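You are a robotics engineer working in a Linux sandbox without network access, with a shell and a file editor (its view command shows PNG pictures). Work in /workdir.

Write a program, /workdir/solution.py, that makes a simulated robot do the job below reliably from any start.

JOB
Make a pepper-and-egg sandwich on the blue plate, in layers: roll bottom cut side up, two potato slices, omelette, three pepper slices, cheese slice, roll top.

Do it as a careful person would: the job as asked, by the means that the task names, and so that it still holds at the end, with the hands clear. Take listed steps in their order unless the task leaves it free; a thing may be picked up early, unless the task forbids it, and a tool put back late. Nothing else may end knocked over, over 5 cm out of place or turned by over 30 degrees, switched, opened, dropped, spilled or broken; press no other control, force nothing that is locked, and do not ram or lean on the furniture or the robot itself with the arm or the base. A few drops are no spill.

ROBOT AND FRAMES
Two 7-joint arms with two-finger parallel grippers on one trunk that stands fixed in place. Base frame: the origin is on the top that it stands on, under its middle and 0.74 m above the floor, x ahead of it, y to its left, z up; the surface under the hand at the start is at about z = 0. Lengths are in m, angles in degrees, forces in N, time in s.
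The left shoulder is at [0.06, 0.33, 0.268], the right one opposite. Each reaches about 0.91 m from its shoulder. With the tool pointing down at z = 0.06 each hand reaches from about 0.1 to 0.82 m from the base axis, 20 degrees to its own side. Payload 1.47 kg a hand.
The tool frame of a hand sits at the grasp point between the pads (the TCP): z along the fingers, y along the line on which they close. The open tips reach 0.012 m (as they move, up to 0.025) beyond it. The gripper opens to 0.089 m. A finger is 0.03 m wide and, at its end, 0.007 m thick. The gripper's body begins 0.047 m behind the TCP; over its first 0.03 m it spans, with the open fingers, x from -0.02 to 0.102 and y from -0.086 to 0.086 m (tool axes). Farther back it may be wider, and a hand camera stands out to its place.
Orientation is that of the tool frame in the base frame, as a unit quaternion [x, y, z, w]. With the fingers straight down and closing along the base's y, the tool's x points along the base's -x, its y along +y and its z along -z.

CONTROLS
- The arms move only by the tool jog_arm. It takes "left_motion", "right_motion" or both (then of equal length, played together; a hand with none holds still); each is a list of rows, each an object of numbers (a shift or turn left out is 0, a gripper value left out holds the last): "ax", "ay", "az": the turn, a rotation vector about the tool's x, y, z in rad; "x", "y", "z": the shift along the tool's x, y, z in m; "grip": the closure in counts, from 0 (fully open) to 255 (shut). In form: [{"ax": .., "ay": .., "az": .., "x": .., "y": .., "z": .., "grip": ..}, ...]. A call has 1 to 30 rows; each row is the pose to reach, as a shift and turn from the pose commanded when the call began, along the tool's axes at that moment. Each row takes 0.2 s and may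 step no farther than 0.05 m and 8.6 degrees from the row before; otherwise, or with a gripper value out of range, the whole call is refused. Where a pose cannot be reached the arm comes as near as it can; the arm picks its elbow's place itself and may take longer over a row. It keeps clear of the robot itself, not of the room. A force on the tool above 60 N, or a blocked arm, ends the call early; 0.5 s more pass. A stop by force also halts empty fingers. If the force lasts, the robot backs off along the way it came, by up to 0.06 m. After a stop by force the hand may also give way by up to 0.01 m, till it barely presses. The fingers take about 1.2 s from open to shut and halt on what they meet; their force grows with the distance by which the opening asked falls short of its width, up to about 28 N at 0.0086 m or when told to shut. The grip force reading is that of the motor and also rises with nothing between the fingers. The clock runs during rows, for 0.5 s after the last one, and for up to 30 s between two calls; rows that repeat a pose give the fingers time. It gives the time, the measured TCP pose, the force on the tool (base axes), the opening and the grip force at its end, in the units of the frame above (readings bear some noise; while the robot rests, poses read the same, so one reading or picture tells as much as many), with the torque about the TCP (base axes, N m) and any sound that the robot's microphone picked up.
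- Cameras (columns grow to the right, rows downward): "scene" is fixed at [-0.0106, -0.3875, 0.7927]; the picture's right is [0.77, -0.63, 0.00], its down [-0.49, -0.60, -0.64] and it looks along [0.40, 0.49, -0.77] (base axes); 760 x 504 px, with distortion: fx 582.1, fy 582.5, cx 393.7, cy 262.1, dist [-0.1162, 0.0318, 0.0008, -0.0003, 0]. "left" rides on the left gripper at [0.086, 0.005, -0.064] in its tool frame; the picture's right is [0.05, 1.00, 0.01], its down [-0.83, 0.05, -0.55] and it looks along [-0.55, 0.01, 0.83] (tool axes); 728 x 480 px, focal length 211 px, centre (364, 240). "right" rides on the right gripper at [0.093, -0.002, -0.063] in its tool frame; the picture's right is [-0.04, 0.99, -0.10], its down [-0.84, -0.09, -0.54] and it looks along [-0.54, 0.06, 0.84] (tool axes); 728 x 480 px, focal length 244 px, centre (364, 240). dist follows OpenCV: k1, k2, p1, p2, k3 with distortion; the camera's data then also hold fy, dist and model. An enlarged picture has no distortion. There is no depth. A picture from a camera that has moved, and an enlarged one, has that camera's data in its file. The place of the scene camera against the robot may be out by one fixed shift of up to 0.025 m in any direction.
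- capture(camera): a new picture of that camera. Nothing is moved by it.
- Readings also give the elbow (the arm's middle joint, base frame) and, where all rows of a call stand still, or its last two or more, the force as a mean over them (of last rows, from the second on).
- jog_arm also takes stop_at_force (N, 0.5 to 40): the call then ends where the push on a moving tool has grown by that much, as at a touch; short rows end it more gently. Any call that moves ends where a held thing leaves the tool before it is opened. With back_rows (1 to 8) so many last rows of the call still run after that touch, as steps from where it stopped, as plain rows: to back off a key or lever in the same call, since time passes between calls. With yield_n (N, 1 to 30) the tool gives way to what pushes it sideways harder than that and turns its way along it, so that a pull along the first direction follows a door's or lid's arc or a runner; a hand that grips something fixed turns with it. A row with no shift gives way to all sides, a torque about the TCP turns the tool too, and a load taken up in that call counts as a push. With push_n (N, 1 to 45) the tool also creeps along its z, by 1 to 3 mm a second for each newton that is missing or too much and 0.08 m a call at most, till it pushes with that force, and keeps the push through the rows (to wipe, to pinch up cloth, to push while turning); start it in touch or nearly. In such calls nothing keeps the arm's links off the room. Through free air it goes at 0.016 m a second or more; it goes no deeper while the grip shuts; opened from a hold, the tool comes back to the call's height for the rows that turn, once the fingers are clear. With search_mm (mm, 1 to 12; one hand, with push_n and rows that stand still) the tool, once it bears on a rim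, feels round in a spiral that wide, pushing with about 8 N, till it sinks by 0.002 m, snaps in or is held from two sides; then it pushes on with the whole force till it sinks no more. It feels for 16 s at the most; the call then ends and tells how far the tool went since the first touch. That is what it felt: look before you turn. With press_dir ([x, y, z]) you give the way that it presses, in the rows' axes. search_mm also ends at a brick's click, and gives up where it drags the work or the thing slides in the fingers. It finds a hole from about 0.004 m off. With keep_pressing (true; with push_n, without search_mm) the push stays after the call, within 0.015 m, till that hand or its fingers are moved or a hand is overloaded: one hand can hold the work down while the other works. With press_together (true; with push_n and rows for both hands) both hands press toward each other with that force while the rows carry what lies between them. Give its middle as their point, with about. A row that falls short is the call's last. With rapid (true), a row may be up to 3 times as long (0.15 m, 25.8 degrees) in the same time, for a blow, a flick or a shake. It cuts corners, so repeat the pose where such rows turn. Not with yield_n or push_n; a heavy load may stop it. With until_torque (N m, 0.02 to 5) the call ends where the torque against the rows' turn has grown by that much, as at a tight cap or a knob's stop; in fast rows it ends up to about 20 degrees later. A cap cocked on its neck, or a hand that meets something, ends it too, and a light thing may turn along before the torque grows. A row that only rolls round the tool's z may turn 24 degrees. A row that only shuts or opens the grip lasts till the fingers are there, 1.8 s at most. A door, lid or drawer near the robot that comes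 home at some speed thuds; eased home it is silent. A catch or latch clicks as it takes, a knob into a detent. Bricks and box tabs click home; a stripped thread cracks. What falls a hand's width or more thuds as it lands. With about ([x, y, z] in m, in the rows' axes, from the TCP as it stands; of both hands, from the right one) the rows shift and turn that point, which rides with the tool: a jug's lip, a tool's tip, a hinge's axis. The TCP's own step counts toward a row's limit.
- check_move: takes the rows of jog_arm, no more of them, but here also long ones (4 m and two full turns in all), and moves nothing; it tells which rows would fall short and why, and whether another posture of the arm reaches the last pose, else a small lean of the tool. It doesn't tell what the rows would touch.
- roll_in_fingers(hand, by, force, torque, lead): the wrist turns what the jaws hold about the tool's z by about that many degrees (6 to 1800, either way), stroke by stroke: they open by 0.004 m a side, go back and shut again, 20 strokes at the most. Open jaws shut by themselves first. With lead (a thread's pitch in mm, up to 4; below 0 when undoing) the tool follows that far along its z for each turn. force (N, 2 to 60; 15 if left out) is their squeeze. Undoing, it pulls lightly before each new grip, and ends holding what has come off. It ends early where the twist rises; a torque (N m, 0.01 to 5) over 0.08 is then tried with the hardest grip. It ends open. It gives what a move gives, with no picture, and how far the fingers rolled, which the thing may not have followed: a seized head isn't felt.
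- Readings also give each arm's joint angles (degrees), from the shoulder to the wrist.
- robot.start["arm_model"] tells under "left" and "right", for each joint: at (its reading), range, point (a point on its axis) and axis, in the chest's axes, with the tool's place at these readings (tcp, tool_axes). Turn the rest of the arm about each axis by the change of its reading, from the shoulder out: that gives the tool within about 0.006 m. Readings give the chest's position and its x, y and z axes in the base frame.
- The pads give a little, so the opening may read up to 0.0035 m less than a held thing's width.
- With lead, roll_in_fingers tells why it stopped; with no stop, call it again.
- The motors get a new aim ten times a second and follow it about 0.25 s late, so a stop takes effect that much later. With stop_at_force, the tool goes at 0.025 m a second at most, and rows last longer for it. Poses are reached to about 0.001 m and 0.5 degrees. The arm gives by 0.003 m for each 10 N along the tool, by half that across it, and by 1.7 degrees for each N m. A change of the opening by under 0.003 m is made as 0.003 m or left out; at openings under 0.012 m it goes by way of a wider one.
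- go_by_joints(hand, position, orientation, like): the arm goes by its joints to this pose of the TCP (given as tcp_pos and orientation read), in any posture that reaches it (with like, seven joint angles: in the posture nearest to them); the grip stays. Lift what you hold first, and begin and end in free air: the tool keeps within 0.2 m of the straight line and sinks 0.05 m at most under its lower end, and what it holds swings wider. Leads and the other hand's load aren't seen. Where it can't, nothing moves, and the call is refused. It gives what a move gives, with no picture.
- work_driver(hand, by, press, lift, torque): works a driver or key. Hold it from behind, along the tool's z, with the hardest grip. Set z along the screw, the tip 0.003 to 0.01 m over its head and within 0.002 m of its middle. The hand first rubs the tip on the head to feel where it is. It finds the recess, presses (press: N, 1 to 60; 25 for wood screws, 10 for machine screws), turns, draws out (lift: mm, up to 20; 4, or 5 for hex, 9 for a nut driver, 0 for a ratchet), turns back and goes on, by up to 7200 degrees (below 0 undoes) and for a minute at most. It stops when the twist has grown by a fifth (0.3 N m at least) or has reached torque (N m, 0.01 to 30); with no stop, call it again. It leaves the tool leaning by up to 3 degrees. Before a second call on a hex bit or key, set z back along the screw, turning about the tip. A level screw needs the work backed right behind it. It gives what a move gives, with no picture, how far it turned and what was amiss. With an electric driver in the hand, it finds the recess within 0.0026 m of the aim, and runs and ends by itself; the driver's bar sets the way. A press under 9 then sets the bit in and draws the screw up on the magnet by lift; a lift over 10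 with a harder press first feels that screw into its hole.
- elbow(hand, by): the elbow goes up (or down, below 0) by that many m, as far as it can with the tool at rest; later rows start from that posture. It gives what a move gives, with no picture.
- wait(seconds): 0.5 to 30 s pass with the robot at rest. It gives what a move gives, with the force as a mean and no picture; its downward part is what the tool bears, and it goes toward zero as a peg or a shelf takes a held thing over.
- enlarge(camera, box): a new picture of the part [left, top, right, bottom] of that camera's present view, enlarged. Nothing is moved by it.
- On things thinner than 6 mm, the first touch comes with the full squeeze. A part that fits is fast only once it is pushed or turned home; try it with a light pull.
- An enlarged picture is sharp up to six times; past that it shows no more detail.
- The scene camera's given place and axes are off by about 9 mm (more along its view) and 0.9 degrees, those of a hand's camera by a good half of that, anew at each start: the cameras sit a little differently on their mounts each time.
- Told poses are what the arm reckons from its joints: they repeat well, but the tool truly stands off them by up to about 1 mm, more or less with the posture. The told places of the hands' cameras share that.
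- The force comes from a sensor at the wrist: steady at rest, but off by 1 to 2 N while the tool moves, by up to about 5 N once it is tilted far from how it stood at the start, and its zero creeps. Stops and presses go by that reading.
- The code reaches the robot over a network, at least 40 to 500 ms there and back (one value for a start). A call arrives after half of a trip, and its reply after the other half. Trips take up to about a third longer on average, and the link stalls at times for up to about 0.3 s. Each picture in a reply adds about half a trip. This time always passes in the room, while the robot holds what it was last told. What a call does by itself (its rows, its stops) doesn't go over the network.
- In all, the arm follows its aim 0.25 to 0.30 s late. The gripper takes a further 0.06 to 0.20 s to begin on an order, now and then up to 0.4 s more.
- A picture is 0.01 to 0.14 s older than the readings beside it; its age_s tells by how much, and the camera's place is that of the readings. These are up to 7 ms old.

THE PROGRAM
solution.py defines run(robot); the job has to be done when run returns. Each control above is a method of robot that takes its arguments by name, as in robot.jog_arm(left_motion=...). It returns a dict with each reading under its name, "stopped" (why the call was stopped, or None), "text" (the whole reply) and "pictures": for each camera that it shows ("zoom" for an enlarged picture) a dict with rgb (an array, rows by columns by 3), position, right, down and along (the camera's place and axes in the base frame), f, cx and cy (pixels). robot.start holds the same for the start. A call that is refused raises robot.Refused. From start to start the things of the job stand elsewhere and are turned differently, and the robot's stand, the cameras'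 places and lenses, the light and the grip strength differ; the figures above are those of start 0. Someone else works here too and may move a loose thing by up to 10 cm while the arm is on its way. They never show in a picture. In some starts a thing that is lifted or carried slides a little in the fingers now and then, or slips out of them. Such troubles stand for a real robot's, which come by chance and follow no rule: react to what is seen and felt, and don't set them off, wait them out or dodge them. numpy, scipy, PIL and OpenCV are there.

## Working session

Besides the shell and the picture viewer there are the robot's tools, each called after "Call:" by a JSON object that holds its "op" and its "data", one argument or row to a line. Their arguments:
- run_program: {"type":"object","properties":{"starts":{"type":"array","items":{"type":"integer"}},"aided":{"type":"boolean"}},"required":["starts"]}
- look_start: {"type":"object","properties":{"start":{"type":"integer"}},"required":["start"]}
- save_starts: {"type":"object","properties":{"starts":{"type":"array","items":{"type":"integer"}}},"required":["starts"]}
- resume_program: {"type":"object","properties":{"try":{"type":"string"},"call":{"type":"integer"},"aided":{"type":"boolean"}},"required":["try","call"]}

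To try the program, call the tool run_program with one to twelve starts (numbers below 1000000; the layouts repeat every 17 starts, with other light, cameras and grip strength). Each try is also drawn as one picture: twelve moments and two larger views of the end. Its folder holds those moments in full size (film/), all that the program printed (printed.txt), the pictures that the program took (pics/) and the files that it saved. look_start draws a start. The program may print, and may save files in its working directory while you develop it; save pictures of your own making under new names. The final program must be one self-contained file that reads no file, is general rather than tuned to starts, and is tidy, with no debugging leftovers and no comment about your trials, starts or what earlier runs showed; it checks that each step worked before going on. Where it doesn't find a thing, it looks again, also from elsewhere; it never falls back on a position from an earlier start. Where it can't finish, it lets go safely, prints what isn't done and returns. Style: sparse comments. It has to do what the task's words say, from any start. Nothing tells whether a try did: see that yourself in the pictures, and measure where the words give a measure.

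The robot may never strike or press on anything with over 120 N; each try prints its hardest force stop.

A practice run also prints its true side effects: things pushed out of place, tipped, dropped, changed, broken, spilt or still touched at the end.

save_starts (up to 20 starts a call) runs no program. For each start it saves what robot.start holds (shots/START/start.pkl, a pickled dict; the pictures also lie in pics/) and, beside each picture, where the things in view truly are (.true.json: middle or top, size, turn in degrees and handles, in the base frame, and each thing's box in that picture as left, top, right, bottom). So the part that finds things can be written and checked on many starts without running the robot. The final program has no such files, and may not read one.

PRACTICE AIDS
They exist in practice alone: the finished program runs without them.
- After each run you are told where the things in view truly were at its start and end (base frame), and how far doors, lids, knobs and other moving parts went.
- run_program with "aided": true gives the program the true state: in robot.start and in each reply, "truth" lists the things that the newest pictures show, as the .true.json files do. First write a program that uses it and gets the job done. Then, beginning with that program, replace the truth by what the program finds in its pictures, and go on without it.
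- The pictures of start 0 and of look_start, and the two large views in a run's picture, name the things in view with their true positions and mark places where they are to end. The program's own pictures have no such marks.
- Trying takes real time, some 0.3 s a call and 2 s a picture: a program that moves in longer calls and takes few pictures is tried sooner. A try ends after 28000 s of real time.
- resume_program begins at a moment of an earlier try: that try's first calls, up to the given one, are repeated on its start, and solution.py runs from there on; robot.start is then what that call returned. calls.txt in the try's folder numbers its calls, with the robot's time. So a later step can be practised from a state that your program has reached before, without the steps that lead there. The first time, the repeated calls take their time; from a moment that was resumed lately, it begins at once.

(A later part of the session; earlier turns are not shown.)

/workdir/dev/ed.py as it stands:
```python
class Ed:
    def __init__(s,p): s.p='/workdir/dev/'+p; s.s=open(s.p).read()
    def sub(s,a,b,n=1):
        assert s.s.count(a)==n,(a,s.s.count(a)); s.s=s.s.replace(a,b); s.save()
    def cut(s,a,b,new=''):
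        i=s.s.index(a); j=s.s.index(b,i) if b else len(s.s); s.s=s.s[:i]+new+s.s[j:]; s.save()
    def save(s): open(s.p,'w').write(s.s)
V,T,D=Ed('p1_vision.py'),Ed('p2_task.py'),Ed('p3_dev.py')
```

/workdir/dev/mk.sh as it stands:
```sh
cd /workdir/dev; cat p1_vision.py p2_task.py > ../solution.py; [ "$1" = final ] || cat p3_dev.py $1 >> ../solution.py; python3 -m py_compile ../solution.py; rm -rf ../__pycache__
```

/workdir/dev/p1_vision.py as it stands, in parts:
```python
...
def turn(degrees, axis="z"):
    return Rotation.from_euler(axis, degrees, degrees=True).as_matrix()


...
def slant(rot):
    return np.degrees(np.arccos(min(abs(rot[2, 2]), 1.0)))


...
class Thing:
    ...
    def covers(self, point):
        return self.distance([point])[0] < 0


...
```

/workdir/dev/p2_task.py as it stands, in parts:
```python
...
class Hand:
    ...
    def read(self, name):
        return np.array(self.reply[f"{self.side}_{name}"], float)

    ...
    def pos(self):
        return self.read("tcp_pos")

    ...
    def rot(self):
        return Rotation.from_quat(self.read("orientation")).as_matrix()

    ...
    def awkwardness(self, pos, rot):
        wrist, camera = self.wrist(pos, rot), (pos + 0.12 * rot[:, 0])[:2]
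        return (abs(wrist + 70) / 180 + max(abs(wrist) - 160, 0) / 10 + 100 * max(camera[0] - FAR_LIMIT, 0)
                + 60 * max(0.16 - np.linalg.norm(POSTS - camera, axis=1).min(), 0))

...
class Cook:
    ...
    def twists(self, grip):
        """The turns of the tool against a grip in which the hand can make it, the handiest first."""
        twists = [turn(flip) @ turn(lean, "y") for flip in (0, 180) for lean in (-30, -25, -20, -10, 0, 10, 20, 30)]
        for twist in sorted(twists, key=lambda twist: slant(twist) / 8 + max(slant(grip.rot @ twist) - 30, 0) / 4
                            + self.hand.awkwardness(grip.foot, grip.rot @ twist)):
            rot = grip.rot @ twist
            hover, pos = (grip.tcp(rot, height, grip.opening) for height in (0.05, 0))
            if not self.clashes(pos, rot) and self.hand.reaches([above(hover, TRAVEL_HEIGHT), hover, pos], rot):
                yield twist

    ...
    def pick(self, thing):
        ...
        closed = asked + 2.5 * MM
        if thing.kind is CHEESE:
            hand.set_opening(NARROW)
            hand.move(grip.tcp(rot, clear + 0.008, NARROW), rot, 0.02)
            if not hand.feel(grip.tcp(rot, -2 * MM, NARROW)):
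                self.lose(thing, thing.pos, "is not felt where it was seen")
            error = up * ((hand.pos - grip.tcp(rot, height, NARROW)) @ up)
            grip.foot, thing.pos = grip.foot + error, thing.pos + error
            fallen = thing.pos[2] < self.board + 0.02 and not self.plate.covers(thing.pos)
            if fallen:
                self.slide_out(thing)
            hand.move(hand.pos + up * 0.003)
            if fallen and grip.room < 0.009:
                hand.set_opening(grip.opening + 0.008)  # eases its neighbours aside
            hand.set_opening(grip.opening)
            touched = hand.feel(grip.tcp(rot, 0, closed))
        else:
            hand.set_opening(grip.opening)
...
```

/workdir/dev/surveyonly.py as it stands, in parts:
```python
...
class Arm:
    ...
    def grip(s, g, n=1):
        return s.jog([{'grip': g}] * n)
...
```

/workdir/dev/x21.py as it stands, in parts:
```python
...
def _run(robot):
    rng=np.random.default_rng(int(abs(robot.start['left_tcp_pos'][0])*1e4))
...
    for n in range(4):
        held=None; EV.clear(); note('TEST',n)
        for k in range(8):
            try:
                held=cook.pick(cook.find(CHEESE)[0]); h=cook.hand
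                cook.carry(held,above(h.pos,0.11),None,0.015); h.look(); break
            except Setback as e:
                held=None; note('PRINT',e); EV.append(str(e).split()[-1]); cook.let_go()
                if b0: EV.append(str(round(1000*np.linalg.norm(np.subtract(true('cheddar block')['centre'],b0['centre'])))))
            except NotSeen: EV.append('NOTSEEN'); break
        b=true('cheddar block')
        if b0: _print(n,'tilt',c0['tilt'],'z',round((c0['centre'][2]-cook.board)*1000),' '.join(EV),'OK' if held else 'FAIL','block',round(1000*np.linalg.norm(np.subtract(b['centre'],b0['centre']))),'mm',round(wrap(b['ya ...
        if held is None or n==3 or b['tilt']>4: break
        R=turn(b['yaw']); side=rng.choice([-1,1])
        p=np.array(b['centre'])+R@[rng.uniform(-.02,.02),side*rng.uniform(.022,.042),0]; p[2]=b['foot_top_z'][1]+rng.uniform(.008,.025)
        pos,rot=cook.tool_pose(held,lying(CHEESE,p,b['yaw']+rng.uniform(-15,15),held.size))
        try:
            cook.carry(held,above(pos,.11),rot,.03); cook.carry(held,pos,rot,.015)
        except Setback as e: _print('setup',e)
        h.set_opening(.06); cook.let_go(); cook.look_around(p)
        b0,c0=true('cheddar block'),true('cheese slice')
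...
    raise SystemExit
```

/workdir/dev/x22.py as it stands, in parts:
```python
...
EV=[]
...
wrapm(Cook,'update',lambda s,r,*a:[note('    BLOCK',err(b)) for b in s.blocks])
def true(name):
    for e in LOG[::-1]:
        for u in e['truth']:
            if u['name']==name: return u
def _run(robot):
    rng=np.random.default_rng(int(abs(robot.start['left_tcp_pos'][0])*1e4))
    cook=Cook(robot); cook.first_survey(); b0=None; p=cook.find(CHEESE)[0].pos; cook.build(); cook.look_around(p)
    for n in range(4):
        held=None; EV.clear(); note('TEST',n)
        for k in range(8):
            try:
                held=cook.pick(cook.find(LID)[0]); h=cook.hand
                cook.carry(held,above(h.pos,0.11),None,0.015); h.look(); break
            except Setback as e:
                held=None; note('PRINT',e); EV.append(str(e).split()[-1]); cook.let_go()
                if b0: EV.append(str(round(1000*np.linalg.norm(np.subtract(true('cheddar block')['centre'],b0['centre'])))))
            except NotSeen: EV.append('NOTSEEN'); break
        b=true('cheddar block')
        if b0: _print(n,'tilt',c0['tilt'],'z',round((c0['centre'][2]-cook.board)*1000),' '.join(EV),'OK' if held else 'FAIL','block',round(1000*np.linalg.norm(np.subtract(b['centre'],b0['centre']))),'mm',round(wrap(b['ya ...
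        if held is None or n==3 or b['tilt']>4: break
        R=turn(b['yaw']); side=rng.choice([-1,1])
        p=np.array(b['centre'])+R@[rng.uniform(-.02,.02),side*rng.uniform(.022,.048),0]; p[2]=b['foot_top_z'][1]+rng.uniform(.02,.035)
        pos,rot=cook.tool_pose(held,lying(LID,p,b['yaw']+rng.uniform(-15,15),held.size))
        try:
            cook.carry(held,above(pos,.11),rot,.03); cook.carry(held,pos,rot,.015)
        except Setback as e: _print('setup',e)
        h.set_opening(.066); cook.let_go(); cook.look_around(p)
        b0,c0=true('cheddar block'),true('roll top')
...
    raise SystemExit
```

View /workdir/dev/o.png

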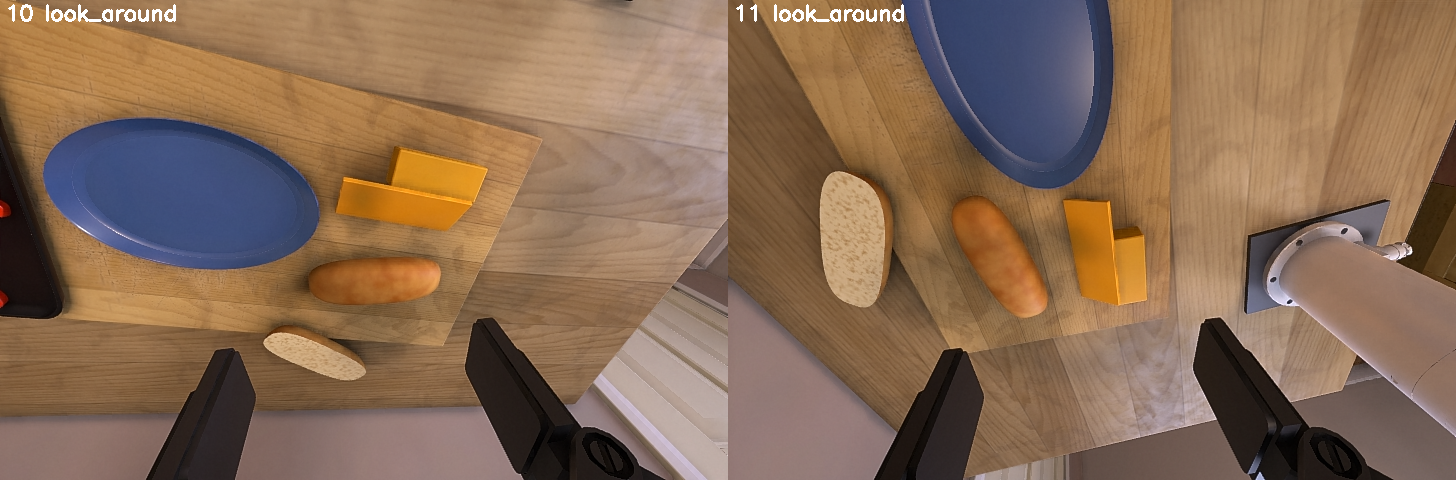

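```bash
cd /workdir/dev; python3 - <<'E'
from ed import *
T.cut('''        twists = [turn(flip) @ turn(lean, "y")''','''            rot = grip.rot @ twist
            hover''','''        tilt = np.degrees(np.arcsin(grip.rot[2, 1]))
        twists = [turn(np.sign(tilt) * righting, "x") @ turn(flip) @ turn(lean, "y")
                  for righting in np.arange(0, abs(tilt) + 1, 15)
                  for flip in (0, 180) for lean in (-30, -25, -20, -10, 0, 10, 20, 30)]

        def cost(twist):
            return (slant(twist) / 8 + 12 * abs(twist[1, 2]) + max(slant(grip.rot @ twist) - 30, 0) / 4
                    + self.hand.awkwardness(grip.foot, grip.rot @ twist))

        for twist in sorted(twists, key=cost):
''')
T.sub('''            fallen = thing.pos[2] < self.board + 0.02 and not self.plate.covers(thing.pos)
''','''            lower_edge = thing.pos[2] - abs(thing.rot[2, 1]) * thing.size[1] / 2
            fallen = lower_edge < self.board + 0.016 and not self.plate.covers(thing.pos)
''')
for a,b in (('x21','x23'),('x22','x24')):
    s=open(a+'.py').read()
    s=s.replace("(.022,.042)","(.02,.028)").replace("(.008,.025)","(.005,.009)").replace("(.022,.048)","(.022,.034)")
    s=s.replace("held=None; EV.clear();","held=None; EV.clear(); Cook.clashes=lambda s,p,r:_cl(s,p,r) or abs(r[2,1])>(.38,.38,.26,.38)[n];")
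    s=s.replace("def true(","_cl=Cook.clashes\ndef true(")
    open(b+'.py','w').write(s)
E
sed -n '/    def twists/,/def choose_hand/p' p2_task.py; cd ..; bash dev/mk.sh x23.py
```

```text
    def twists(self, grip):
        """The turns of the tool against a grip in which the hand can make it, the handiest first."""
        tilt = np.degrees(np.arcsin(grip.rot[2, 1]))
        twists = [turn(np.sign(tilt) * righting, "x") @ turn(flip) @ turn(lean, "y")
                  for righting in np.arange(0, abs(tilt) + 1, 15)
                  for flip in (0, 180) for lean in (-30, -25, -20, -10, 0, 10, 20, 30)]

        def cost(twist):
            return (slant(twist) / 8 + 12 * abs(twist[1, 2]) + max(slant(grip.rot @ twist) - 30, 0) / 4
                    + self.hand.awkwardness(grip.foot, grip.rot @ twist))

        for twist in sorted(twists, key=cost):
            rot = grip.rot @ twist
            hover, pos = (grip.tcp(rot, height, grip.opening) for height in (0.05, 0))
            if not self.clashes(pos, rot) and self.hand.reaches([above(hover, TRAVEL_HEIGHT), hover, pos], rot):
                yield twist

    def choose_hand(self, grip):
```

Call:
{"op": "run_program", "data": {
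  "starts": [714009,714003,714014,714011],
  "aided": true
}}

```text
start 714009: the program ran to its end; ended at 765 s after 415 calls; force stops 0; side effects: sub cheese is still touched; picture: runs/097_start714009/film.png
truly, at the start (base frame, m): roll bottom middle [0.574, 0.147, 0.013], turned -176.0 degrees; potato slice middle [0.363, -0.298, 0.019], turned -179.0 degrees; potato slice middle [0.44, -0.31, 0.019], turned -26.0 degrees; omelette middle [0.298, -0.248, 0.021], turned -98.0 degrees; roasted pepper slice middle [0.367, -0.201, 0.018], turned -54.0 degrees; roasted pepper slice middle [0.414, -0.192, 0.018], turned -79.0 degrees; roasted pepper slice middle [0.46, -0.199, 0.018], turned 125.0 degrees; cheese slice middle [0.3, 0.225, 0.038], turned -174.0 degrees; roll top middle [0.55, 0.281, 0.022], turned -11.0 degrees; blue oval plate middle [0.357, -0.006, 0.018], turned -105.0 degrees; black griddle middle [0.364, -0.255, 0.016], turned 84.0 degrees; cheddar block middle [0.3, 0.231, 0.022], turned -173.0 degrees; beech cutting board middle [0.376, -0.019, 0.004], turned -94.0 degrees
truly, at the end (base frame, m): roll bottom middle [0.574, 0.147, 0.013], turned -176.0 degrees; potato slice middle [0.44, -0.31, 0.019], turned -26.0 degrees; roasted pepper slice middle [0.414, -0.192, 0.018], turned -79.0 degrees; roasted pepper slice middle [0.46, -0.199, 0.018], turned 125.0 degrees; cheese slice middle [0.324, 0.141, 0.091], turned 8.0 degrees; roll top middle [0.55, 0.281, 0.022], turned -11.0 degrees; blue oval plate middle [0.357, -0.006, 0.018], turned -105.0 degrees; cheddar block middle [0.305, 0.202, 0.022], turned -174.0 degrees; beech cutting board middle [0.376, -0.019, 0.004], turned -94.0 degrees; napkin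 middle [0.157, -0.539, 0.015], its own corners [[0.205, -0.511, -0.001], [0.252, -0.587, -0.001], [0.153, -0.607, -0.001], [0.078, -0.412, -0.001]], 33% lying open; black griddle middle [0.364, -0.255, 0.016], turned 84.0 degrees
1 tilt 35 z 17 in 1 in 26 in 28 in 28 OK block 29 mm -1 deg tilt 0
2 tilt 31 z 16 in 0 in 0 fingers 0 OK block 0 mm 0 deg tilt 0
3 tilt 0 z 3 in 0 fingers 0 OK block 0 mm 0 deg tilt 0

start 714003: the program ran to its end; ended at 622 s after 290 calls; force stops 0; side effects: sub cheese is still touched; picture: runs/097_start714003/film.png
truly, at the start (base frame, m): roll bottom middle [0.398, 0.196, 0.016], turned 91.0 degrees; potato slice middle [0.371, -0.256, 0.017], turned 105.0 degrees; potato slice middle [0.443, -0.268, 0.017], turned -19.0 degrees; omelette middle [0.279, -0.233, 0.019], turned 90.0 degrees; roasted pepper slice middle [0.331, -0.16, 0.015], turned -76.0 degrees; roasted pepper slice middle [0.385, -0.179, 0.015], turned -89.0 degrees; roasted pepper slice middle [0.429, -0.133, 0.015], turned 135.0 degrees; cheese slice middle [0.222, 0.249, 0.035], turned -87.0 degrees; roll top middle [0.307, 0.277, 0.021], turned 111.0 degrees; blue oval plate middle [0.289, 0.052, 0.016], turned -101.0 degrees; black griddle middle [0.343, -0.217, 0.014], turned 104.0 degrees; beech cutting board middle [0.319, 0.016, 0.001], turned -85.0 degrees; cheddar block middle [0.222, 0.252, 0.02], turned 102.0 degrees
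truly, at the end (base frame, m): roll bottom middle [0.399, 0.196, 0.016], turned 90.0 degrees; omelette middle [0.279, -0.233, 0.019], turned 90.0 degrees; roasted pepper slice middle [0.429, -0.133, 0.015], turned 135.0 degrees; cheese slice middle [0.277, 0.23, 0.09], turned -86.0 degrees; roll top middle [0.333, 0.286, 0.021], turned 111.0 degrees; blue oval plate middle [0.289, 0.051, 0.016], turned -101.0 degrees; cheddar block middle [0.209, 0.25, 0.02], turned 93.0 degrees; beech cutting board middle [0.319, 0.016, 0.001], turned -85.0 degrees; napkin middle [0.191, -0.552, 0.013], its own corners [[0.236, -0.518, -0.004], [0.293, -0.587, -0.004], [0.197, -0.62, -0.004], [0.095, -0.438, -0.004]], 33% lying open; black griddle middle [0.343, -0.217, 0.014], turned 104.0 degrees
1 tilt 35 z 18 in 2 in 2 way 8 OK block 10 mm -7 deg tilt 0
2 tilt 0 z 5 in 0 OK block 1 mm -1 deg tilt 0
3 tilt 0 z 5 in 0 OK block 2 mm -1 deg tilt 0

start 714014: the program ran to its end; ended at 571 s after 316 calls; force stops 0; side effects: none; picture: runs/097_start714014/film.png
truly, at the start (base frame, m): roll bottom middle [0.436, 0.239, 0.012], turned -35.0 degrees; potato slice middle [0.343, -0.29, 0.013], turned -120.0 degrees; potato slice middle [0.41, -0.312, 0.013], turned -22.0 degrees; omelette middle [0.253, -0.256, 0.015], turned 89.0 degrees; roasted pepper slice middle [0.319, -0.198, 0.012], turned -82.0 degrees; roasted pepper slice middle [0.367, -0.191, 0.012], turned 112.0 degrees; roasted pepper slice middle [0.418, -0.155, 0.012], turned 105.0 degrees; cheese slice middle [0.229, 0.207, 0.03], turned 113.0 degrees; roll top middle [0.317, 0.23, 0.017], turned 98.0 degrees; blue oval plate middle [0.283, 0.022, 0.012], turned -102.0 degrees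; black griddle middle [0.322, -0.243, 0.01], turned 97.0 degrees; cheddar block middle [0.224, 0.208, 0.015], turned 107.0 degrees; beech cutting board middle [0.312, -0.016, -0.002], turned -88.0 degrees
truly, at the end (base frame, m): roll bottom middle [0.436, 0.239, 0.012], turned -35.0 degrees; potato slice middle [0.343, -0.29, 0.013], turned -120.0 degrees; potato slice middle [0.41, -0.312, 0.013], turned -22.0 degrees; omelette middle [0.253, -0.256, 0.015], turned 89.0 degrees; roasted pepper slice middle [0.319, -0.198, 0.012], turned -82.0 degrees; roasted pepper slice middle [0.367, -0.191, 0.012], turned 112.0 degrees; roasted pepper slice middle [0.418, -0.155, 0.012], turned 105.0 degrees; cheese slice middle [0.125, 0.144, -0.005], turned 104.0 degrees; roll top middle [0.317, 0.23, 0.017], turned 98.0 degrees; blue oval plate middle [0.283, 0.022, 0.012], turned -102.0 degrees; cheddar block middle [0.225, 0.209, 0.015], turned 106.0 degrees; beech cutting board middle [0.312, -0.017, -0.002], turned -88.0 degrees; napkin middle [0.135, -0.587, 0.009], its own corners [[0.182, -0.557, -0.007], [0.234, -0.629, -0.007], [0.136, -0.656, -0.007], [0.048, -0.467, -0.007]], 33% lying open; black griddle middle [0.322, -0.243, 0.01], turned 97.0 degrees
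1 tilt 29 z 14 in 1 in 1 in 1 in 1 N way 1 N way 1 fingers 1 0.021] 1 FAIL block 1 mm -1 deg tilt 0

start 714011: the program ran to its end; ended at 212 s after 336 calls; force stops 0; side effects: none; picture: runs/097_start714011/film.png
truly, at the start (base frame, m): roll bottom middle [0.514, 0.186, 0.008], turned -19.0 degrees; potato slice middle [0.312, -0.172, 0.013], turned 41.0 degrees; potato slice middle [0.231, -0.199, 0.013], turned -121.0 degrees; omelette middle [0.393, -0.241, 0.015], turned 96.0 degrees; roasted pepper slice middle [0.309, -0.312, 0.012], turned 49.0 degrees; roasted pepper slice middle [0.276, -0.278, 0.012], turned 83.0 degrees; roasted pepper slice middle [0.227, -0.278, 0.012], turned -55.0 degrees; cheese slice middle [0.254, 0.257, 0.032], turned 86.0 degrees; roll top middle [0.343, 0.247, 0.017], turned 90.0 degrees; blue oval plate middle [0.315, 0.039, 0.012], turned -79.0 degrees; beech cutting board middle [0.33, -0.004, -0.002], turned -92.0 degrees; black griddle middle [0.322, -0.245, 0.01], turned -93.0 degrees; cheddar block middle [0.253, 0.259, 0.017], turned 93.0 degrees
truly, at the end (base frame, m): roll bottom middle [0.514, 0.186, 0.008], turned -19.0 degrees; potato slice middle [0.312, -0.172, 0.013], turned 41.0 degrees; potato slice middle [0.231, -0.199, 0.013], turned -121.0 degrees; omelette middle [0.393, -0.241, 0.015], turned 96.0 degrees; roasted pepper slice middle [0.309, -0.312, 0.012], turned 49.0 degrees; roasted pepper slice middle [0.276, -0.278, 0.012], turned 83.0 degrees; roasted pepper slice middle [0.227, -0.278, 0.012], turned -55.0 degrees; cheese slice middle [0.172, 0.238, 0.001], turned -92.0 degrees; roll top middle [0.343, 0.247, 0.017], turned 90.0 degrees; blue oval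 plate middle [0.315, 0.039, 0.012], turned -79.0 degrees; napkin middle [0.167, -0.565, 0.009], its own corners [[0.214, -0.535, -0.007], [0.266, -0.608, -0.007], [0.168, -0.634, -0.007], [0.081, -0.444, -0.007]], 33% lying open; cheddar block middle [0.253, 0.259, 0.017], turned 93.0 degrees; black griddle middle [0.322, -0.245, 0.01], turned -93.0 degrees
1 tilt 14 z -3 -0.002] 0 -0.002] 0 -0.002] 0 -0.002] 0 -0.002] 0 -0.002] 0 -0.002] 0 -0.002] 0 FAIL block 0 mm 0 deg tilt 0
```

```bash
cd /workdir; ls runs | tail -8; wc -l dev/p1_vision.py dev/p2_task.py; cat dev/mk.sh; cat dev/x23.py
```

```text
096_start714006
096_start714009
096_start714012
096_start714016
097_start714003
097_start714009
097_start714011
097_start714014
  405 dev/p1_vision.py
  851 dev/p2_task.py
 1256 total
cd /workdir/dev; cat p1_vision.py p2_task.py > ../solution.py; [ "$1" = final ] || cat p3_dev.py $1 >> ../solution.py; python3 -m py_compile ../solution.py; rm -rf ../__pycache__


# cheese set against the block
PARTS=((CHEESE,0),)
EV=[]
wrapm(Cook,'nudge',lambda s,r,*a:(note('  NUDGED'),EV.append('N')))
wrapm(Hand,'jog',lambda s,r,rows,**k:'push_n' in k and note('  PUSH',len(rows),mm([rows[-1][a] for a in 'xyz']),s.reply['stopped'],state(s)))
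wrapm(Cook,'update',lambda s,r,*a:[note('    BLOCK',err(b)) for b in s.blocks])
_cl=Cook.clashes
def true(name):
    for e in LOG[::-1]:
        for u in e['truth']:
            if u['name']==name: return u
def _run(robot):
    rng=np.random.default_rng(int(abs(robot.start['left_tcp_pos'][0])*1e4))
    cook=Cook(robot); cook.first_survey(); b0=None; cook.laid[5]=lying(OMELETTE,cook.plate.pos,cook.plate.yaw); _ig=cook.is_gone; cook.is_gone=lambda t,*a:t not in cook.stack and _ig(t,*a)
    for n in range(4):
        held=None; EV.clear(); Cook.clashes=lambda s,p,r:_cl(s,p,r) or abs(r[2,1])>(.38,.38,.26,.38)[n]; note('TEST',n)
        for k in range(8):
            try:
                held=cook.pick(cook.find(CHEESE)[0]); h=cook.hand
                cook.carry(held,above(h.pos,0.11),None,0.015); h.look(); break
            except Setback as e:
                held=None; note('PRINT',e); EV.append(str(e).split()[-1]); cook.let_go()
                if b0: EV.append(str(round(1000*np.linalg.norm(np.subtract(true('cheddar block')['centre'],b0['centre'])))))
            except NotSeen: EV.append('NOTSEEN'); break
        b=true('cheddar block')
        if b0: _print(n,'tilt',c0['tilt'],'z',round((c0['centre'][2]-cook.board)*1000),' '.join(EV),'OK' if held else 'FAIL','block',round(1000*np.linalg.norm(np.subtract(b['centre'],b0['centre']))),'mm',round(wrap(b['yaw']-b0['yaw'])),'deg tilt',b['tilt'])
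        if held is None or n==3 or b['tilt']>4: break
        R=turn(b['yaw']); side=rng.choice([-1,1])
        p=np.array(b['centre'])+R@[rng.uniform(-.02,.02),side*rng.uniform(.02,.028),0]; p[2]=b['foot_top_z'][1]+rng.uniform(.005,.009)
        pos,rot=cook.tool_pose(held,lying(CHEESE,p,b['yaw']+rng.uniform(-15,15),held.size))
        try:
            cook.carry(held,above(pos,.11),rot,.03); cook.carry(held,pos,rot,.015)
        except Setback as e: _print('setup',e)
        h.set_opening(.06); cook.let_go(); cook.look_around(p)
        b0,c0=true('cheddar block'),true('cheese slice')
        cook.tried.clear(); cook.deeper=0; cook.slides=0; cook.slipped=False
    raise SystemExit
```

```bash
cd /workdir; cat dev/p2_task.py | sed -n 1,520p
```

```text
# ---------------------------------------------------------------- moving

class Setback(Exception):
    """A step did not work, but may on another go."""


class OutOfReach(Setback):
    """A move fell short."""


class NotSeen(Exception):
    """A thing was not found from anywhere."""


POSTS = np.array([[0.06, 0.33], [0.06, -0.33], [0.03, 0.0]])  # the arms' columns and the mast between them
FAR_LIMIT = 0.6                                               # the hand's camera stays short of the wall
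ROOMY = 0.38                                                  # so far ahead a hand can turn freely
TRAVEL_HEIGHT = 0.15
FINGER_WIDTH, FINGER_THICKNESS = 0.03, 0.0075
UNDERSIDE = np.array([[x, y, -0.047] for x in (-0.02, 0.02, 0.06, 0.102) for y in (-0.07, -0.035, 0, 0.035, 0.07)])


def downward(yaw, pitch=0.0):
    return turn(yaw) @ DOWNWARD @ turn(pitch, "y")


def above(pos, height):
    return np.r_[pos[:2], max(pos[2], height)]


class Hand:
    def __init__(self, robot, side):
        self.robot, self.side, self.reply = robot, side, robot.start
        self.sign = 1 if side == "left" else -1
        self.shoulder = np.array([0.06, 0.33 * self.sign])
        self.asked, self.home = self.opening, (self.pos, self.rot)
        self.shortfalls = 0
        picture = robot.capture(camera=side)["pictures"][side]
        axes = Rotation.from_matrix(np.c_[picture["right"], picture["down"], picture["along"]]).as_matrix()
        self.told = Mount(self.rot.T @ (picture["position"] - self.pos), self.rot.T @ axes)
        self.mount = replace(self.told)

    def read(self, name):
        return np.array(self.reply[f"{self.side}_{name}"], float)

    @property
    def pos(self):
        return self.read("tcp_pos")

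    @property
    def rot(self):
        return Rotation.from_quat(self.read("orientation")).as_matrix()

    @property
    def opening(self):
        return float(self.read("gripper_width"))

    @property
    def squeeze(self):
        return float(self.read("gripper_force"))

    def holds(self):
        """Whether something is between the jaws; a faint squeeze is read several times."""
        if self.asked >= OPEN:
            return False
        squeezes = [self.squeeze]
        while np.mean(squeezes) < 0.35 + 0.9 / len(squeezes):
            if len(squeezes) == 6:
                return False
            self.wait()
            squeezes.append(self.squeeze)
        return True

    def look(self):
        picture = self.robot.capture(camera=self.side)["pictures"][self.side]
        rot = np.c_[picture["right"], picture["down"], picture["along"]] @ self.told.rot.T
        return View(picture, self.mount, picture["position"] - rot @ self.told.pos, rot, self.opening)

    def ease(self, pos):
        """How far a place lies inside the ring that this hand reaches from above, and clear of the other arm."""
        radius, apart = (np.linalg.norm(pos[:2] - self.shoulder * [1, side]) for side in (1, -1))
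        return min(radius - 0.2, 0.71 - radius, 4 * (apart - 0.18), 0.06)

    def bearing(self, pos):
        dx, dy = pos[:2] - self.shoulder
        return np.degrees(np.arctan2(dy, dx))

    def wrist(self, pos, rot):
        """About where the last joint stands in that pose, with the elbow up."""
        yaw = np.degrees(np.arctan2(-rot[1, 0], -rot[0, 0]))
        return self.sign * (yaw - self.bearing(pos)) % 360 - 180

    def awkwardness(self, pos, rot):
        wrist, camera = self.wrist(pos, rot), (pos + 0.12 * rot[:, 0])[:2]
        return (abs(wrist + 70) / 180 + max(abs(wrist) - 160, 0) / 10 + 100 * max(camera[0] - FAR_LIMIT, 0)
                + 60 * max(0.16 - np.linalg.norm(POSTS - camera, axis=1).min(), 0))

    def way(self, pos, rot, heading=None):
        """A way that turns as the wrist allows: the pose at each share of it, and its whole turn.
        It is straight, or curves so as to end along a heading."""
        start, start_rot = self.pos, self.rot
        joint = self.read("joint angles")[6]
        wrist = joint + wrap(self.wrist(start, start_rot) - joint, 360)
        goal = (self.wrist(pos, rot) + 200) % 360 - 200
        yaw = self.bearing(pos) - self.bearing(start) + self.sign * (goal - wrist)
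        lean = Rotation.from_matrix((turn(yaw) @ start_rot).T @ rot).as_rotvec()
        late = np.zeros(3) if heading is None else heading * ((pos - start) @ heading)

        def pose(share):
            early = share if heading is None else share * (2 - share)
            return (start + early * (pos - start - late) + share ** 2 * late,
                    turn(early * yaw) @ start_rot @ spin(early * lean))

        return pose, abs(yaw) + np.degrees(np.linalg.norm(lean))

    def row(self, pos, rot):
        values = *(self.rot.T @ (pos - self.pos)), *Rotation.from_matrix(self.rot.T @ rot).as_rotvec()
        return dict(zip(("x", "y", "z", "ax", "ay", "az"), map(float, values)))

    def is_at(self, pos, rot):
        return np.linalg.norm(pos - self.pos) < 0.008 and Rotation.from_matrix(self.rot.T @ rot).magnitude() < 0.05

    def reaches(self, places, rot):
        pose, _ = self.way(places[0], rot)
        rows = [self.row(*pose(share)) for share in (0.25, 0.5, 0.75)] + [self.row(pos, rot) for pos in places]
        return "fall short" not in self.robot.check_move(**{f"{self.side}_motion": rows})["text"]

    def jog(self, rows, **options):
        try:
            self.reply = self.robot.jog_arm(**{f"{self.side}_motion": rows}, **options)
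        except self.robot.Refused as refusal:
            raise Setback(f"a move was refused ({refusal})") from refusal
        return not self.reply["stopped"]

    def wait(self, seconds=0.5):
        self.reply = self.robot.wait(seconds=seconds)

    def glide(self, pos, rot=None, step=0.04, heading=None, **options):
        """Goes to a pose. False if it was stopped."""
        pos = np.array(pos, float)
        pose, degrees = self.way(pos, self.rot if rot is None else rot, heading)
        rows = max(np.linalg.norm(pos - self.pos) / step, degrees / 7.5) * (1 if heading is None else 1.3)
        if options:
            shares = np.linspace(0, 1, int(rows) + 2)[1:]
        else:
            shares = (1 - np.cos(np.linspace(0, np.pi, int(rows * np.pi / 2) + 3)[1:])) / 2
        for part in np.array_split(shares, np.ceil(len(shares) / 30)):
            if not self.jog([self.row(*pose(share)) for share in part], **options):
                return False
            if not self.is_at(*pose(part[-1])):
                self.shortfalls += 1
                raise OutOfReach(f"the {self.side} hand does not reach {pos.round(3)}")
        return True

    def move(self, pos, rot=None, step=0.04):
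        if not self.glide(pos, rot, step):
            raise Setback(f"the {self.side} hand was {self.reply['stopped']}")

    def raise_elbow(self):
        if abs(self.read("joint angles")[2]) > 25:
            try:
                self.reply = self.robot.elbow(hand=self.side, by=0.3)
            except self.robot.Refused:
                pass

    def rise(self):
        """Goes straight up, edging outward where the other arm's shoulder is in the way."""
        for _ in range(5):
            if self.pos[2] > TRAVEL_HEIGHT - 0.02:
                return
            try:
                self.move(above(self.pos, TRAVEL_HEIGHT - 0.01), step=0.025)
            except Setback:
                self.feel(self.pos + [0.02 * np.sign(ROOMY - self.pos[0]), 0, 0], 4.0, 3 * MM)
        raise Setback(f"the {self.side} hand cannot rise")

    def detour(self, pos, rot):
        """Poses that lead to that one, turning only where there is room."""
        roomy = np.r_[ROOMY, 0.7 * self.pos[1], max(self.pos[2], pos[2])]
        return (roomy, self.rot), (roomy, rot), (pos, rot)

    def travel(self, pos, rot):
        """Takes the empty hand to a pose by way of free air."""
        self.rise()
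        self.raise_elbow()
        try:
            self.move(above(pos, TRAVEL_HEIGHT), rot)
        except Setback:
            for pose in self.detour(above(pos, TRAVEL_HEIGHT), rot):
                self.raise_elbow()
                self.move(*pose)
        self.raise_elbow()
        if pos[2] < TRAVEL_HEIGHT:
            self.move(pos, rot)

    def park(self):
        pos, rot = np.array([0.33, 0.54 * self.sign, 0.27]), downward(110 * self.sign)
        if not self.is_at(pos, rot):
            self.travel(pos, rot)

    def feel(self, pos, force=2.0, step=1.5 * MM):
        """Creeps toward a place; tells whether it touched something. An early touch has to be felt twice."""
        for _ in range(2):
            if self.glide(pos, step=step, stop_at_force=force):
                return False
            if np.linalg.norm(pos - self.pos) < 0.009:
                break
        return True

    def free_side(self):
        """With one finger resting on something: on which side of the tool's y the other one is."""
        torque = self.read("torque")
        self.move(self.pos + self.rot[:, 2] * MM)
        side = 1 if (self.read("torque") - torque) @ self.rot[:, 0] > 0 else -1
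        self.move(self.pos - self.rot[:, 2] * MM)
        return side

    def set_opening(self, opening):
        self.asked = min(opening, OPEN)
        if not self.jog([{"grip": float(255 * (1 - self.asked / OPEN))}] * 3):
            self.wait(1.0)

    def settle(self):
        """Waits till the jaws are at rest."""
        for _ in range(8):
            opening, squeeze = self.opening, self.squeeze
            self.wait()
            if abs(self.opening - opening) < 0.6 * MM and abs(self.squeeze - squeeze) < 1.5:
                break

    def pinch(self, opening):
        """Closes in one go, since jaws that halt just short of the opening asked drive on hard; then eases off.
        Tells whether it holds something."""
        for asked in (opening, opening - 3.5 * MM):
            self.set_opening(asked)
            self.settle()
            if self.opening - asked > 2.8 * MM:
                self.set_opening(self.opening - 2.1 * MM)
            if self.holds():
                return True
        return False


# ---------------------------------------------------------------- the job

# Each part in its order: what it is, and where it goes along the roll, counted away from the griddle.
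PARTS = ((BOTTOM, 0), (POTATO, 0.036), (POTATO, -0.036), (OMELETTE, 0), (PEPPER, 0.036), (PEPPER, 0),
         (PEPPER, -0.036), (CHEESE, 0), (LID, 0))
WANTED = Counter([PLATE, GRIDDLE, *(kind for kind, _ in PARTS)])
WORK_AREA = ((0.09, 0.68), (-0.52, 0.47))
SURVEY = (((0.39, 0.12, 0.30), 0, 22), ((0.37, 0.0, 0.27), 90, 0),
          ((0.37, 0.13, 0.27), 170, 12), ((0.36, 0.20, 0.22), 255, 10))  # for the left hand; mirrored for the right
SURE = 0.55
FLOOR = 4 * MM  # of the plate, over its foot
NARROW = 16 * MM  # the opening for feeling a slice's face
RIMS = {GRIDDLE: 4 * MM, PLATE: 15 * MM}
PINCH = {BOTTOM: 8.5 * MM, POTATO: 3.8 * MM, OMELETTE: 4.6 * MM, PEPPER: 4.1 * MM, CHEESE: 3.2 * MM,
         LID: 8.5 * MM}  # how far under its seen width the jaws are sent
GRIP_ANGLES = {POTATO: {0: 0, 90: 4 * MM, 25: 6 * MM, -25: 6 * MM, 55: 8 * MM, -55: 8 * MM},
               PEPPER: {0: 0, 90: 7 * MM}}  # each with the room that it has to win


@dataclass
class Grip:
    merit: float
    room: float
    manner: tuple
    foot: np.ndarray  # on the thing's underside, midway between the fingers
    rot: np.ndarray
    width: float
    opening: float

    def tcp(self, rot, height, opening):
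        """Where the TCP is when the finger tips stand that high over the thing's underside.
        Leaning fingers hold by their lower corners, so these go toward the middle."""
        up = -self.rot[:, 2]
        slope = rot[:, 0] @ up
        offset = up * abs(slope) + (rot[:, 0] - up * slope) * np.clip(4 * slope, -1, 1)
        return self.foot + up * height + offset * FINGER_WIDTH / 2 - rot[:, 2] * tip_reach(opening)


def excludes(known, find):
    """Whether a find is a known thing over again, or would lie within it."""
    if (known.kind in RIMS) != (find.kind in RIMS) or not known.covers(find.pos):
        return False
    alike = 0.7 < find.size[1] / known.size[1] < 1.4 and 0.7 < find.size[0] / known.size[0] < 1.4
    return alike and find.covers(known.pos) or known.foot - 0.01 < find.pos[2] < known.top


def likeliest(merits, missing):
    """Of the finds, those that agree with each other and have the most merit together."""
    ranked = sorted(merits, key=merits.get, reverse=True)
    rivals = [{better, worse} for better, worse in combinations(ranked, 2) if excludes(better, worse)]
    choices = [[]]
    for first in ranked:
        chosen = [first]
        for thing in ranked:
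            if (thing is not first and sum(other.kind is thing.kind for other in chosen) < missing[thing.kind]
                    and not any({thing, other} in rivals for other in chosen)):
                chosen.append(thing)
        choices.append(chosen)
    return max(choices, key=lambda chosen: sum(map(merits.get, chosen)))


class Cook:
    def __init__(self, robot):
        self.hands = [Hand(robot, "right"), Hand(robot, "left")]
        self.hand = self.hands[0]
        self.things = []
        self.blocks = []
        self.laid = {}
        self.plate = None
        self.board = 0.0
        self.onward = np.array([0.0, 1.0, 0.0])
        self.roll_widths = {BOTTOM: 0, LID: 0}
        self.deeper = 0.0
        self.tried = Counter()
        self.doubts = 0
        self.slides = 0
        self.slipped = False

    @property
    def stack(self):
        return [self.laid[part] for part in sorted(self.laid)]

    @property
    def top_layer(self):
        return [thing for thing in self.stack if thing.kind is self.stack[-1].kind]

    def known(self, kind):
        return [thing for thing in self.things if thing.kind is kind]

    def use(self, hand):
        for other in self.hands:
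            if other is not hand:
                other.park()
        self.hand = hand

    def hands_for(self, pos):
        return sorted(self.hands, key=lambda hand: -hand.ease(pos) - 0.01 * hand.sign * pos[1]
                      - 0.001 * (hand is self.hand))

    # -------- finding things

    def survey_views(self, shift):
        views = []
        for hand in self.hands:
            self.use(hand)
            hand.park()
            for pos, yaw, pitch in SURVEY:
                hand.travel((pos + np.array(shift)) * [1, hand.sign, 1], downward(yaw * hand.sign, pitch))
                views.append(hand.look())
        return views

    def calibrate(self, views):
        """Finds the plate, and from it how the cameras truly sit."""
        mounts = [hand.mount for hand in self.hands]
        for view in views[::len(SURVEY)]:
            for hand in self.hands:
                hand.mount.pos, hand.mount.rot = hand.told.pos, hand.told.rot
            plate = Plan([view], 0.02, WORK_AREA).guesses(PLATE, 1)[0]
            fit([plate], views, [slack((20, 20, 15))], (15, 15, 10, 8, 5, 3, 2, 1, 1), mounts)
            if sum(support(plate, [view])[0] < SURE for view in views) <= 1:
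                self.board = plate.foot
                return True
        return False

    def first_survey(self):
        for shift in ((0, 0, 0), (-0.04, 0.02, 0.02), (0.04, -0.04, 0)):
            views = self.survey_views(shift)
            if self.calibrate(views):
                self.update(views, WORK_AREA)
                things = [thing for thing in self.things if thing.kind is not GRIDDLE]
                fit(things, views, [free_slack(thing) for thing in things], (3, 2, 1.5, 1, 1),
                    [hand.mount for hand in self.hands])
                for griddle, plate in zip(self.known(GRIDDLE), self.known(PLATE)):
                    self.onward = plate.pos - griddle.pos
                return
        raise NotSeen("no blue plate is to be seen")

    def unhidden(self, views, height):
        """The views without those layers of the sandwich that may hide a thing at that height."""
        return [view.without([thing for thing in self.stack if thing.top > height + 3 * MM]) for view in views]

    def is_gone(self, thing, views, least=0.8):
        """Whether near views show enough of the thing's place, and not the thing."""
        views = self.unhidden([view for view in views if np.linalg.norm(view.pos - thing.pos) < 0.33], thing.peak)
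        if support(thing, views)[1] <= least:
            return False
        score, seen = refit(thing, views, slack((3, 2, 1), yaw=2, size=0.005), (2.5, 1.5, 1),
                            LENGTHWISE if thing in self.stack else (0,))
        return score < SURE - 0.15 or np.linalg.norm(seen.pos - thing.pos) > 0.015

    def fallen(self, kind, views, area):
        """Candidates that lean on the sandwich, on a rim or on the cheddar block, as (belief, thing)."""
        if kind is PEPPER:
            known = [thing for thing in self.things + self.stack if thing.kind is kind]
            guesses = red_lumps([view.without(known) for view in views], [*area, (self.board, self.board + 0.085)])
        else:
            plan = Plan(views, (self.board + self.level(kind)) / 2 + 0.012, area)
            guesses = [replace(guess, rot=guess.rot @ turn(pitch, "y"))
                       for guess in plan.guesses(kind, 8) for pitch in (-25, 25)
                       if self.plate.distance([guess.pos])[0] < 0.04]
        if kind is CHEESE:
            guesses += [replace(guess, rot=guess.rot @ turn(roll, "x"))
                        for guess in Plan(views, self.board + 0.017, area).guesses(kind, 8) for roll in (-30, 30)]
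        for guess in guesses:
            clear = self.unhidden(views, guess.peak)
            for _ in range(2):
                score, guess = refit(replace(guess, size=np.array(kind.size)), clear,
                                     slack((12, 12, 12), (30, 20), 20, 0.025), (10, 7, 5, 3, 2, 1.5, 1))
            yield score - 0.04, guess.unrolled() if kind is PEPPER else guess

    def add_finds(self, kinds, views, area, sure=SURE):
        found = []
        for kind in kinds:
            heights = [self.board + height for height in {CHEESE: (0.024, 0), PLATE: (0,)}.get(kind, (0.002,))]
            if self.stack and kind not in RIMS:
                heights.append(self.level(kind))
                found += self.fallen(kind, views, area)
            for height in heights:
                found += search(kind, self.unhidden(views, height + kind.size[2]), height, area, WANTED[kind] + 6)
        missing = self.missing()
        merits = {thing: score - sure for score, thing in found if score > sure and thing.kind in missing and all(
            other in self.stack and other.top < thing.pos[2] and belief(other, views) < score
            for other in self.things + self.stack if excludes(other, thing))}
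        self.things += likeliest(merits, missing)

    def missing(self):
        return WANTED - Counter(thing.kind for thing in self.things + self.stack)

    def update(self, views, area, sure=SURE):
        """Forgets what has left its place, and searches the area for all that is missing."""
        self.things = [thing for thing in self.things if not self.is_gone(thing, views)]
        if PLATE in self.missing():
            self.add_finds([PLATE], views, area)
        for plate in self.known(PLATE):
            for thing in self.stack:
                swing = turn(wrap(plate.yaw - self.plate.yaw))
                thing.pos = np.r_[plate.pos[:2], self.plate.pos[2]] + swing @ (thing.pos - self.plate.pos)
                thing.rot = swing @ thing.rot
            self.plate = plate
            gone = [thing for thing in self.top_layer if self.is_gone(thing, views)]
            self.add_finds(self.missing(), views, area, sure)
            gone = [thing for thing in gone if not any(
                other.pos[2] > thing.top and other.distance([thing.pos])[0] < 0.02 for other in self.things)]
            self.laid = {part: thing for part, thing in self.laid.items() if thing not in gone}
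            self.add_finds({thing.kind for thing in gone}, views, area)
        self.blocks = [block for score, block in search(BLOCK, views, self.board, area, 7)
                       if score > SURE - 0.05 and not any(thing.covers(block.pos) for thing in self.things)]

    def look_around(self, place):
        centre = np.r_[np.clip(place[:2], (0.27, -0.42), (0.48, 0.36)), 0.2]
        if self.hand.ease(centre) < 0.02:
            self.use(self.hands_for(centre)[0])
        views = []
        for wrist in (40, 110, 180):
            self.hand.travel(centre, downward(self.hand.bearing(centre) + self.hand.sign * wrist))
            views.append(self.hand.look())
        self.update(views, [(middle - 0.22, middle + 0.22) for middle in place[:2]])

    def find(self, kind):
        """The loose things of a kind; if none is known, all food is sorted out anew from elsewhere."""
        for shift, sure in (((0.03, 0.08, -0.03), SURE), ((-0.05, 0.02, -0.04), SURE - 0.08)):
            if not self.known(kind):
                self.things = [thing for thing in self.things if thing.kind in RIMS]
                self.update(self.survey_views(shift), WORK_AREA, sure)
        if not self.known(kind):
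            raise NotSeen(f"no {kind.name} is to be seen")
        return self.known(kind)

    def let_go(self):
        """Sets down what the hand still holds, about where it is, and lifts the open hand."""
        hand = self.hand
        if hand.holds():
            for share in (0, 0.15, 0.3):
                with suppress(OutOfReach):
                    hand.feel(np.r_[hand.pos[0] + share * (ROOMY - hand.pos[0]), hand.pos[1], self.board], step=3 * MM)
                    break
            hand.set_opening(hand.opening + 0.02)
        hand.rise()
        if hand.opening < OPEN - 3 * MM:
            hand.set_opening(OPEN)

    def lose(self, thing, place, why):
        if thing in self.things:
            self.things.remove(thing)
        self.let_go()
        self.look_around(place)
        raise Setback(f"the {thing.kind.name} {why}")

    # -------- picking

    def room(self, thing, points):
        """The least distance from the points to what stands round the thing; if in it, the taller the worse."""
        room = 1.0
        for other in self.things + self.stack + self.blocks:
            low = points[points[:, 2] < other.top - 3 * MM]
            if other is not thing and len(low):
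                distance = other.distance(low)
                if other.kind in RIMS and other.covers(thing.pos):
                    distance = -distance - RIMS[other.kind]
                room = min(room, distance.min() if distance.min() > 0 else (low[:, 2].min() - other.top) / 3)
        return room

    def plan_grip(self, thing):
        finger = np.array([[x * FINGER_WIDTH / 2, y, 0] for x in (-1, 0, 1) for y in (0, FINGER_THICKNESS)])
        grips = []
        for angle, cost in GRIP_ANGLES.get(thing.kind, {0: 0}).items():
            rot = thing.rot @ downward(angle)
            width = 2 * np.max(thing.ring() @ turn(angle)[:2, 1])
            if thing.kind is PEPPER and angle:
                width -= 1.1 * MM  # its ends taper
            for shift in (0, -0.009, 0.009):
                foot = thing.pos + rot @ [shift, 0, thing.size[2] / 2]
                rooms = np.array([self.room(thing, foot + side * (finger + [0, width / 2, 0]) @ rot.T)
                                  for side in (-1, 1)])
                gaps = np.clip(rooms / 2, 2.5 * MM, (7, 3.5)[self.tried.total() // 2 % 2] * MM)
```

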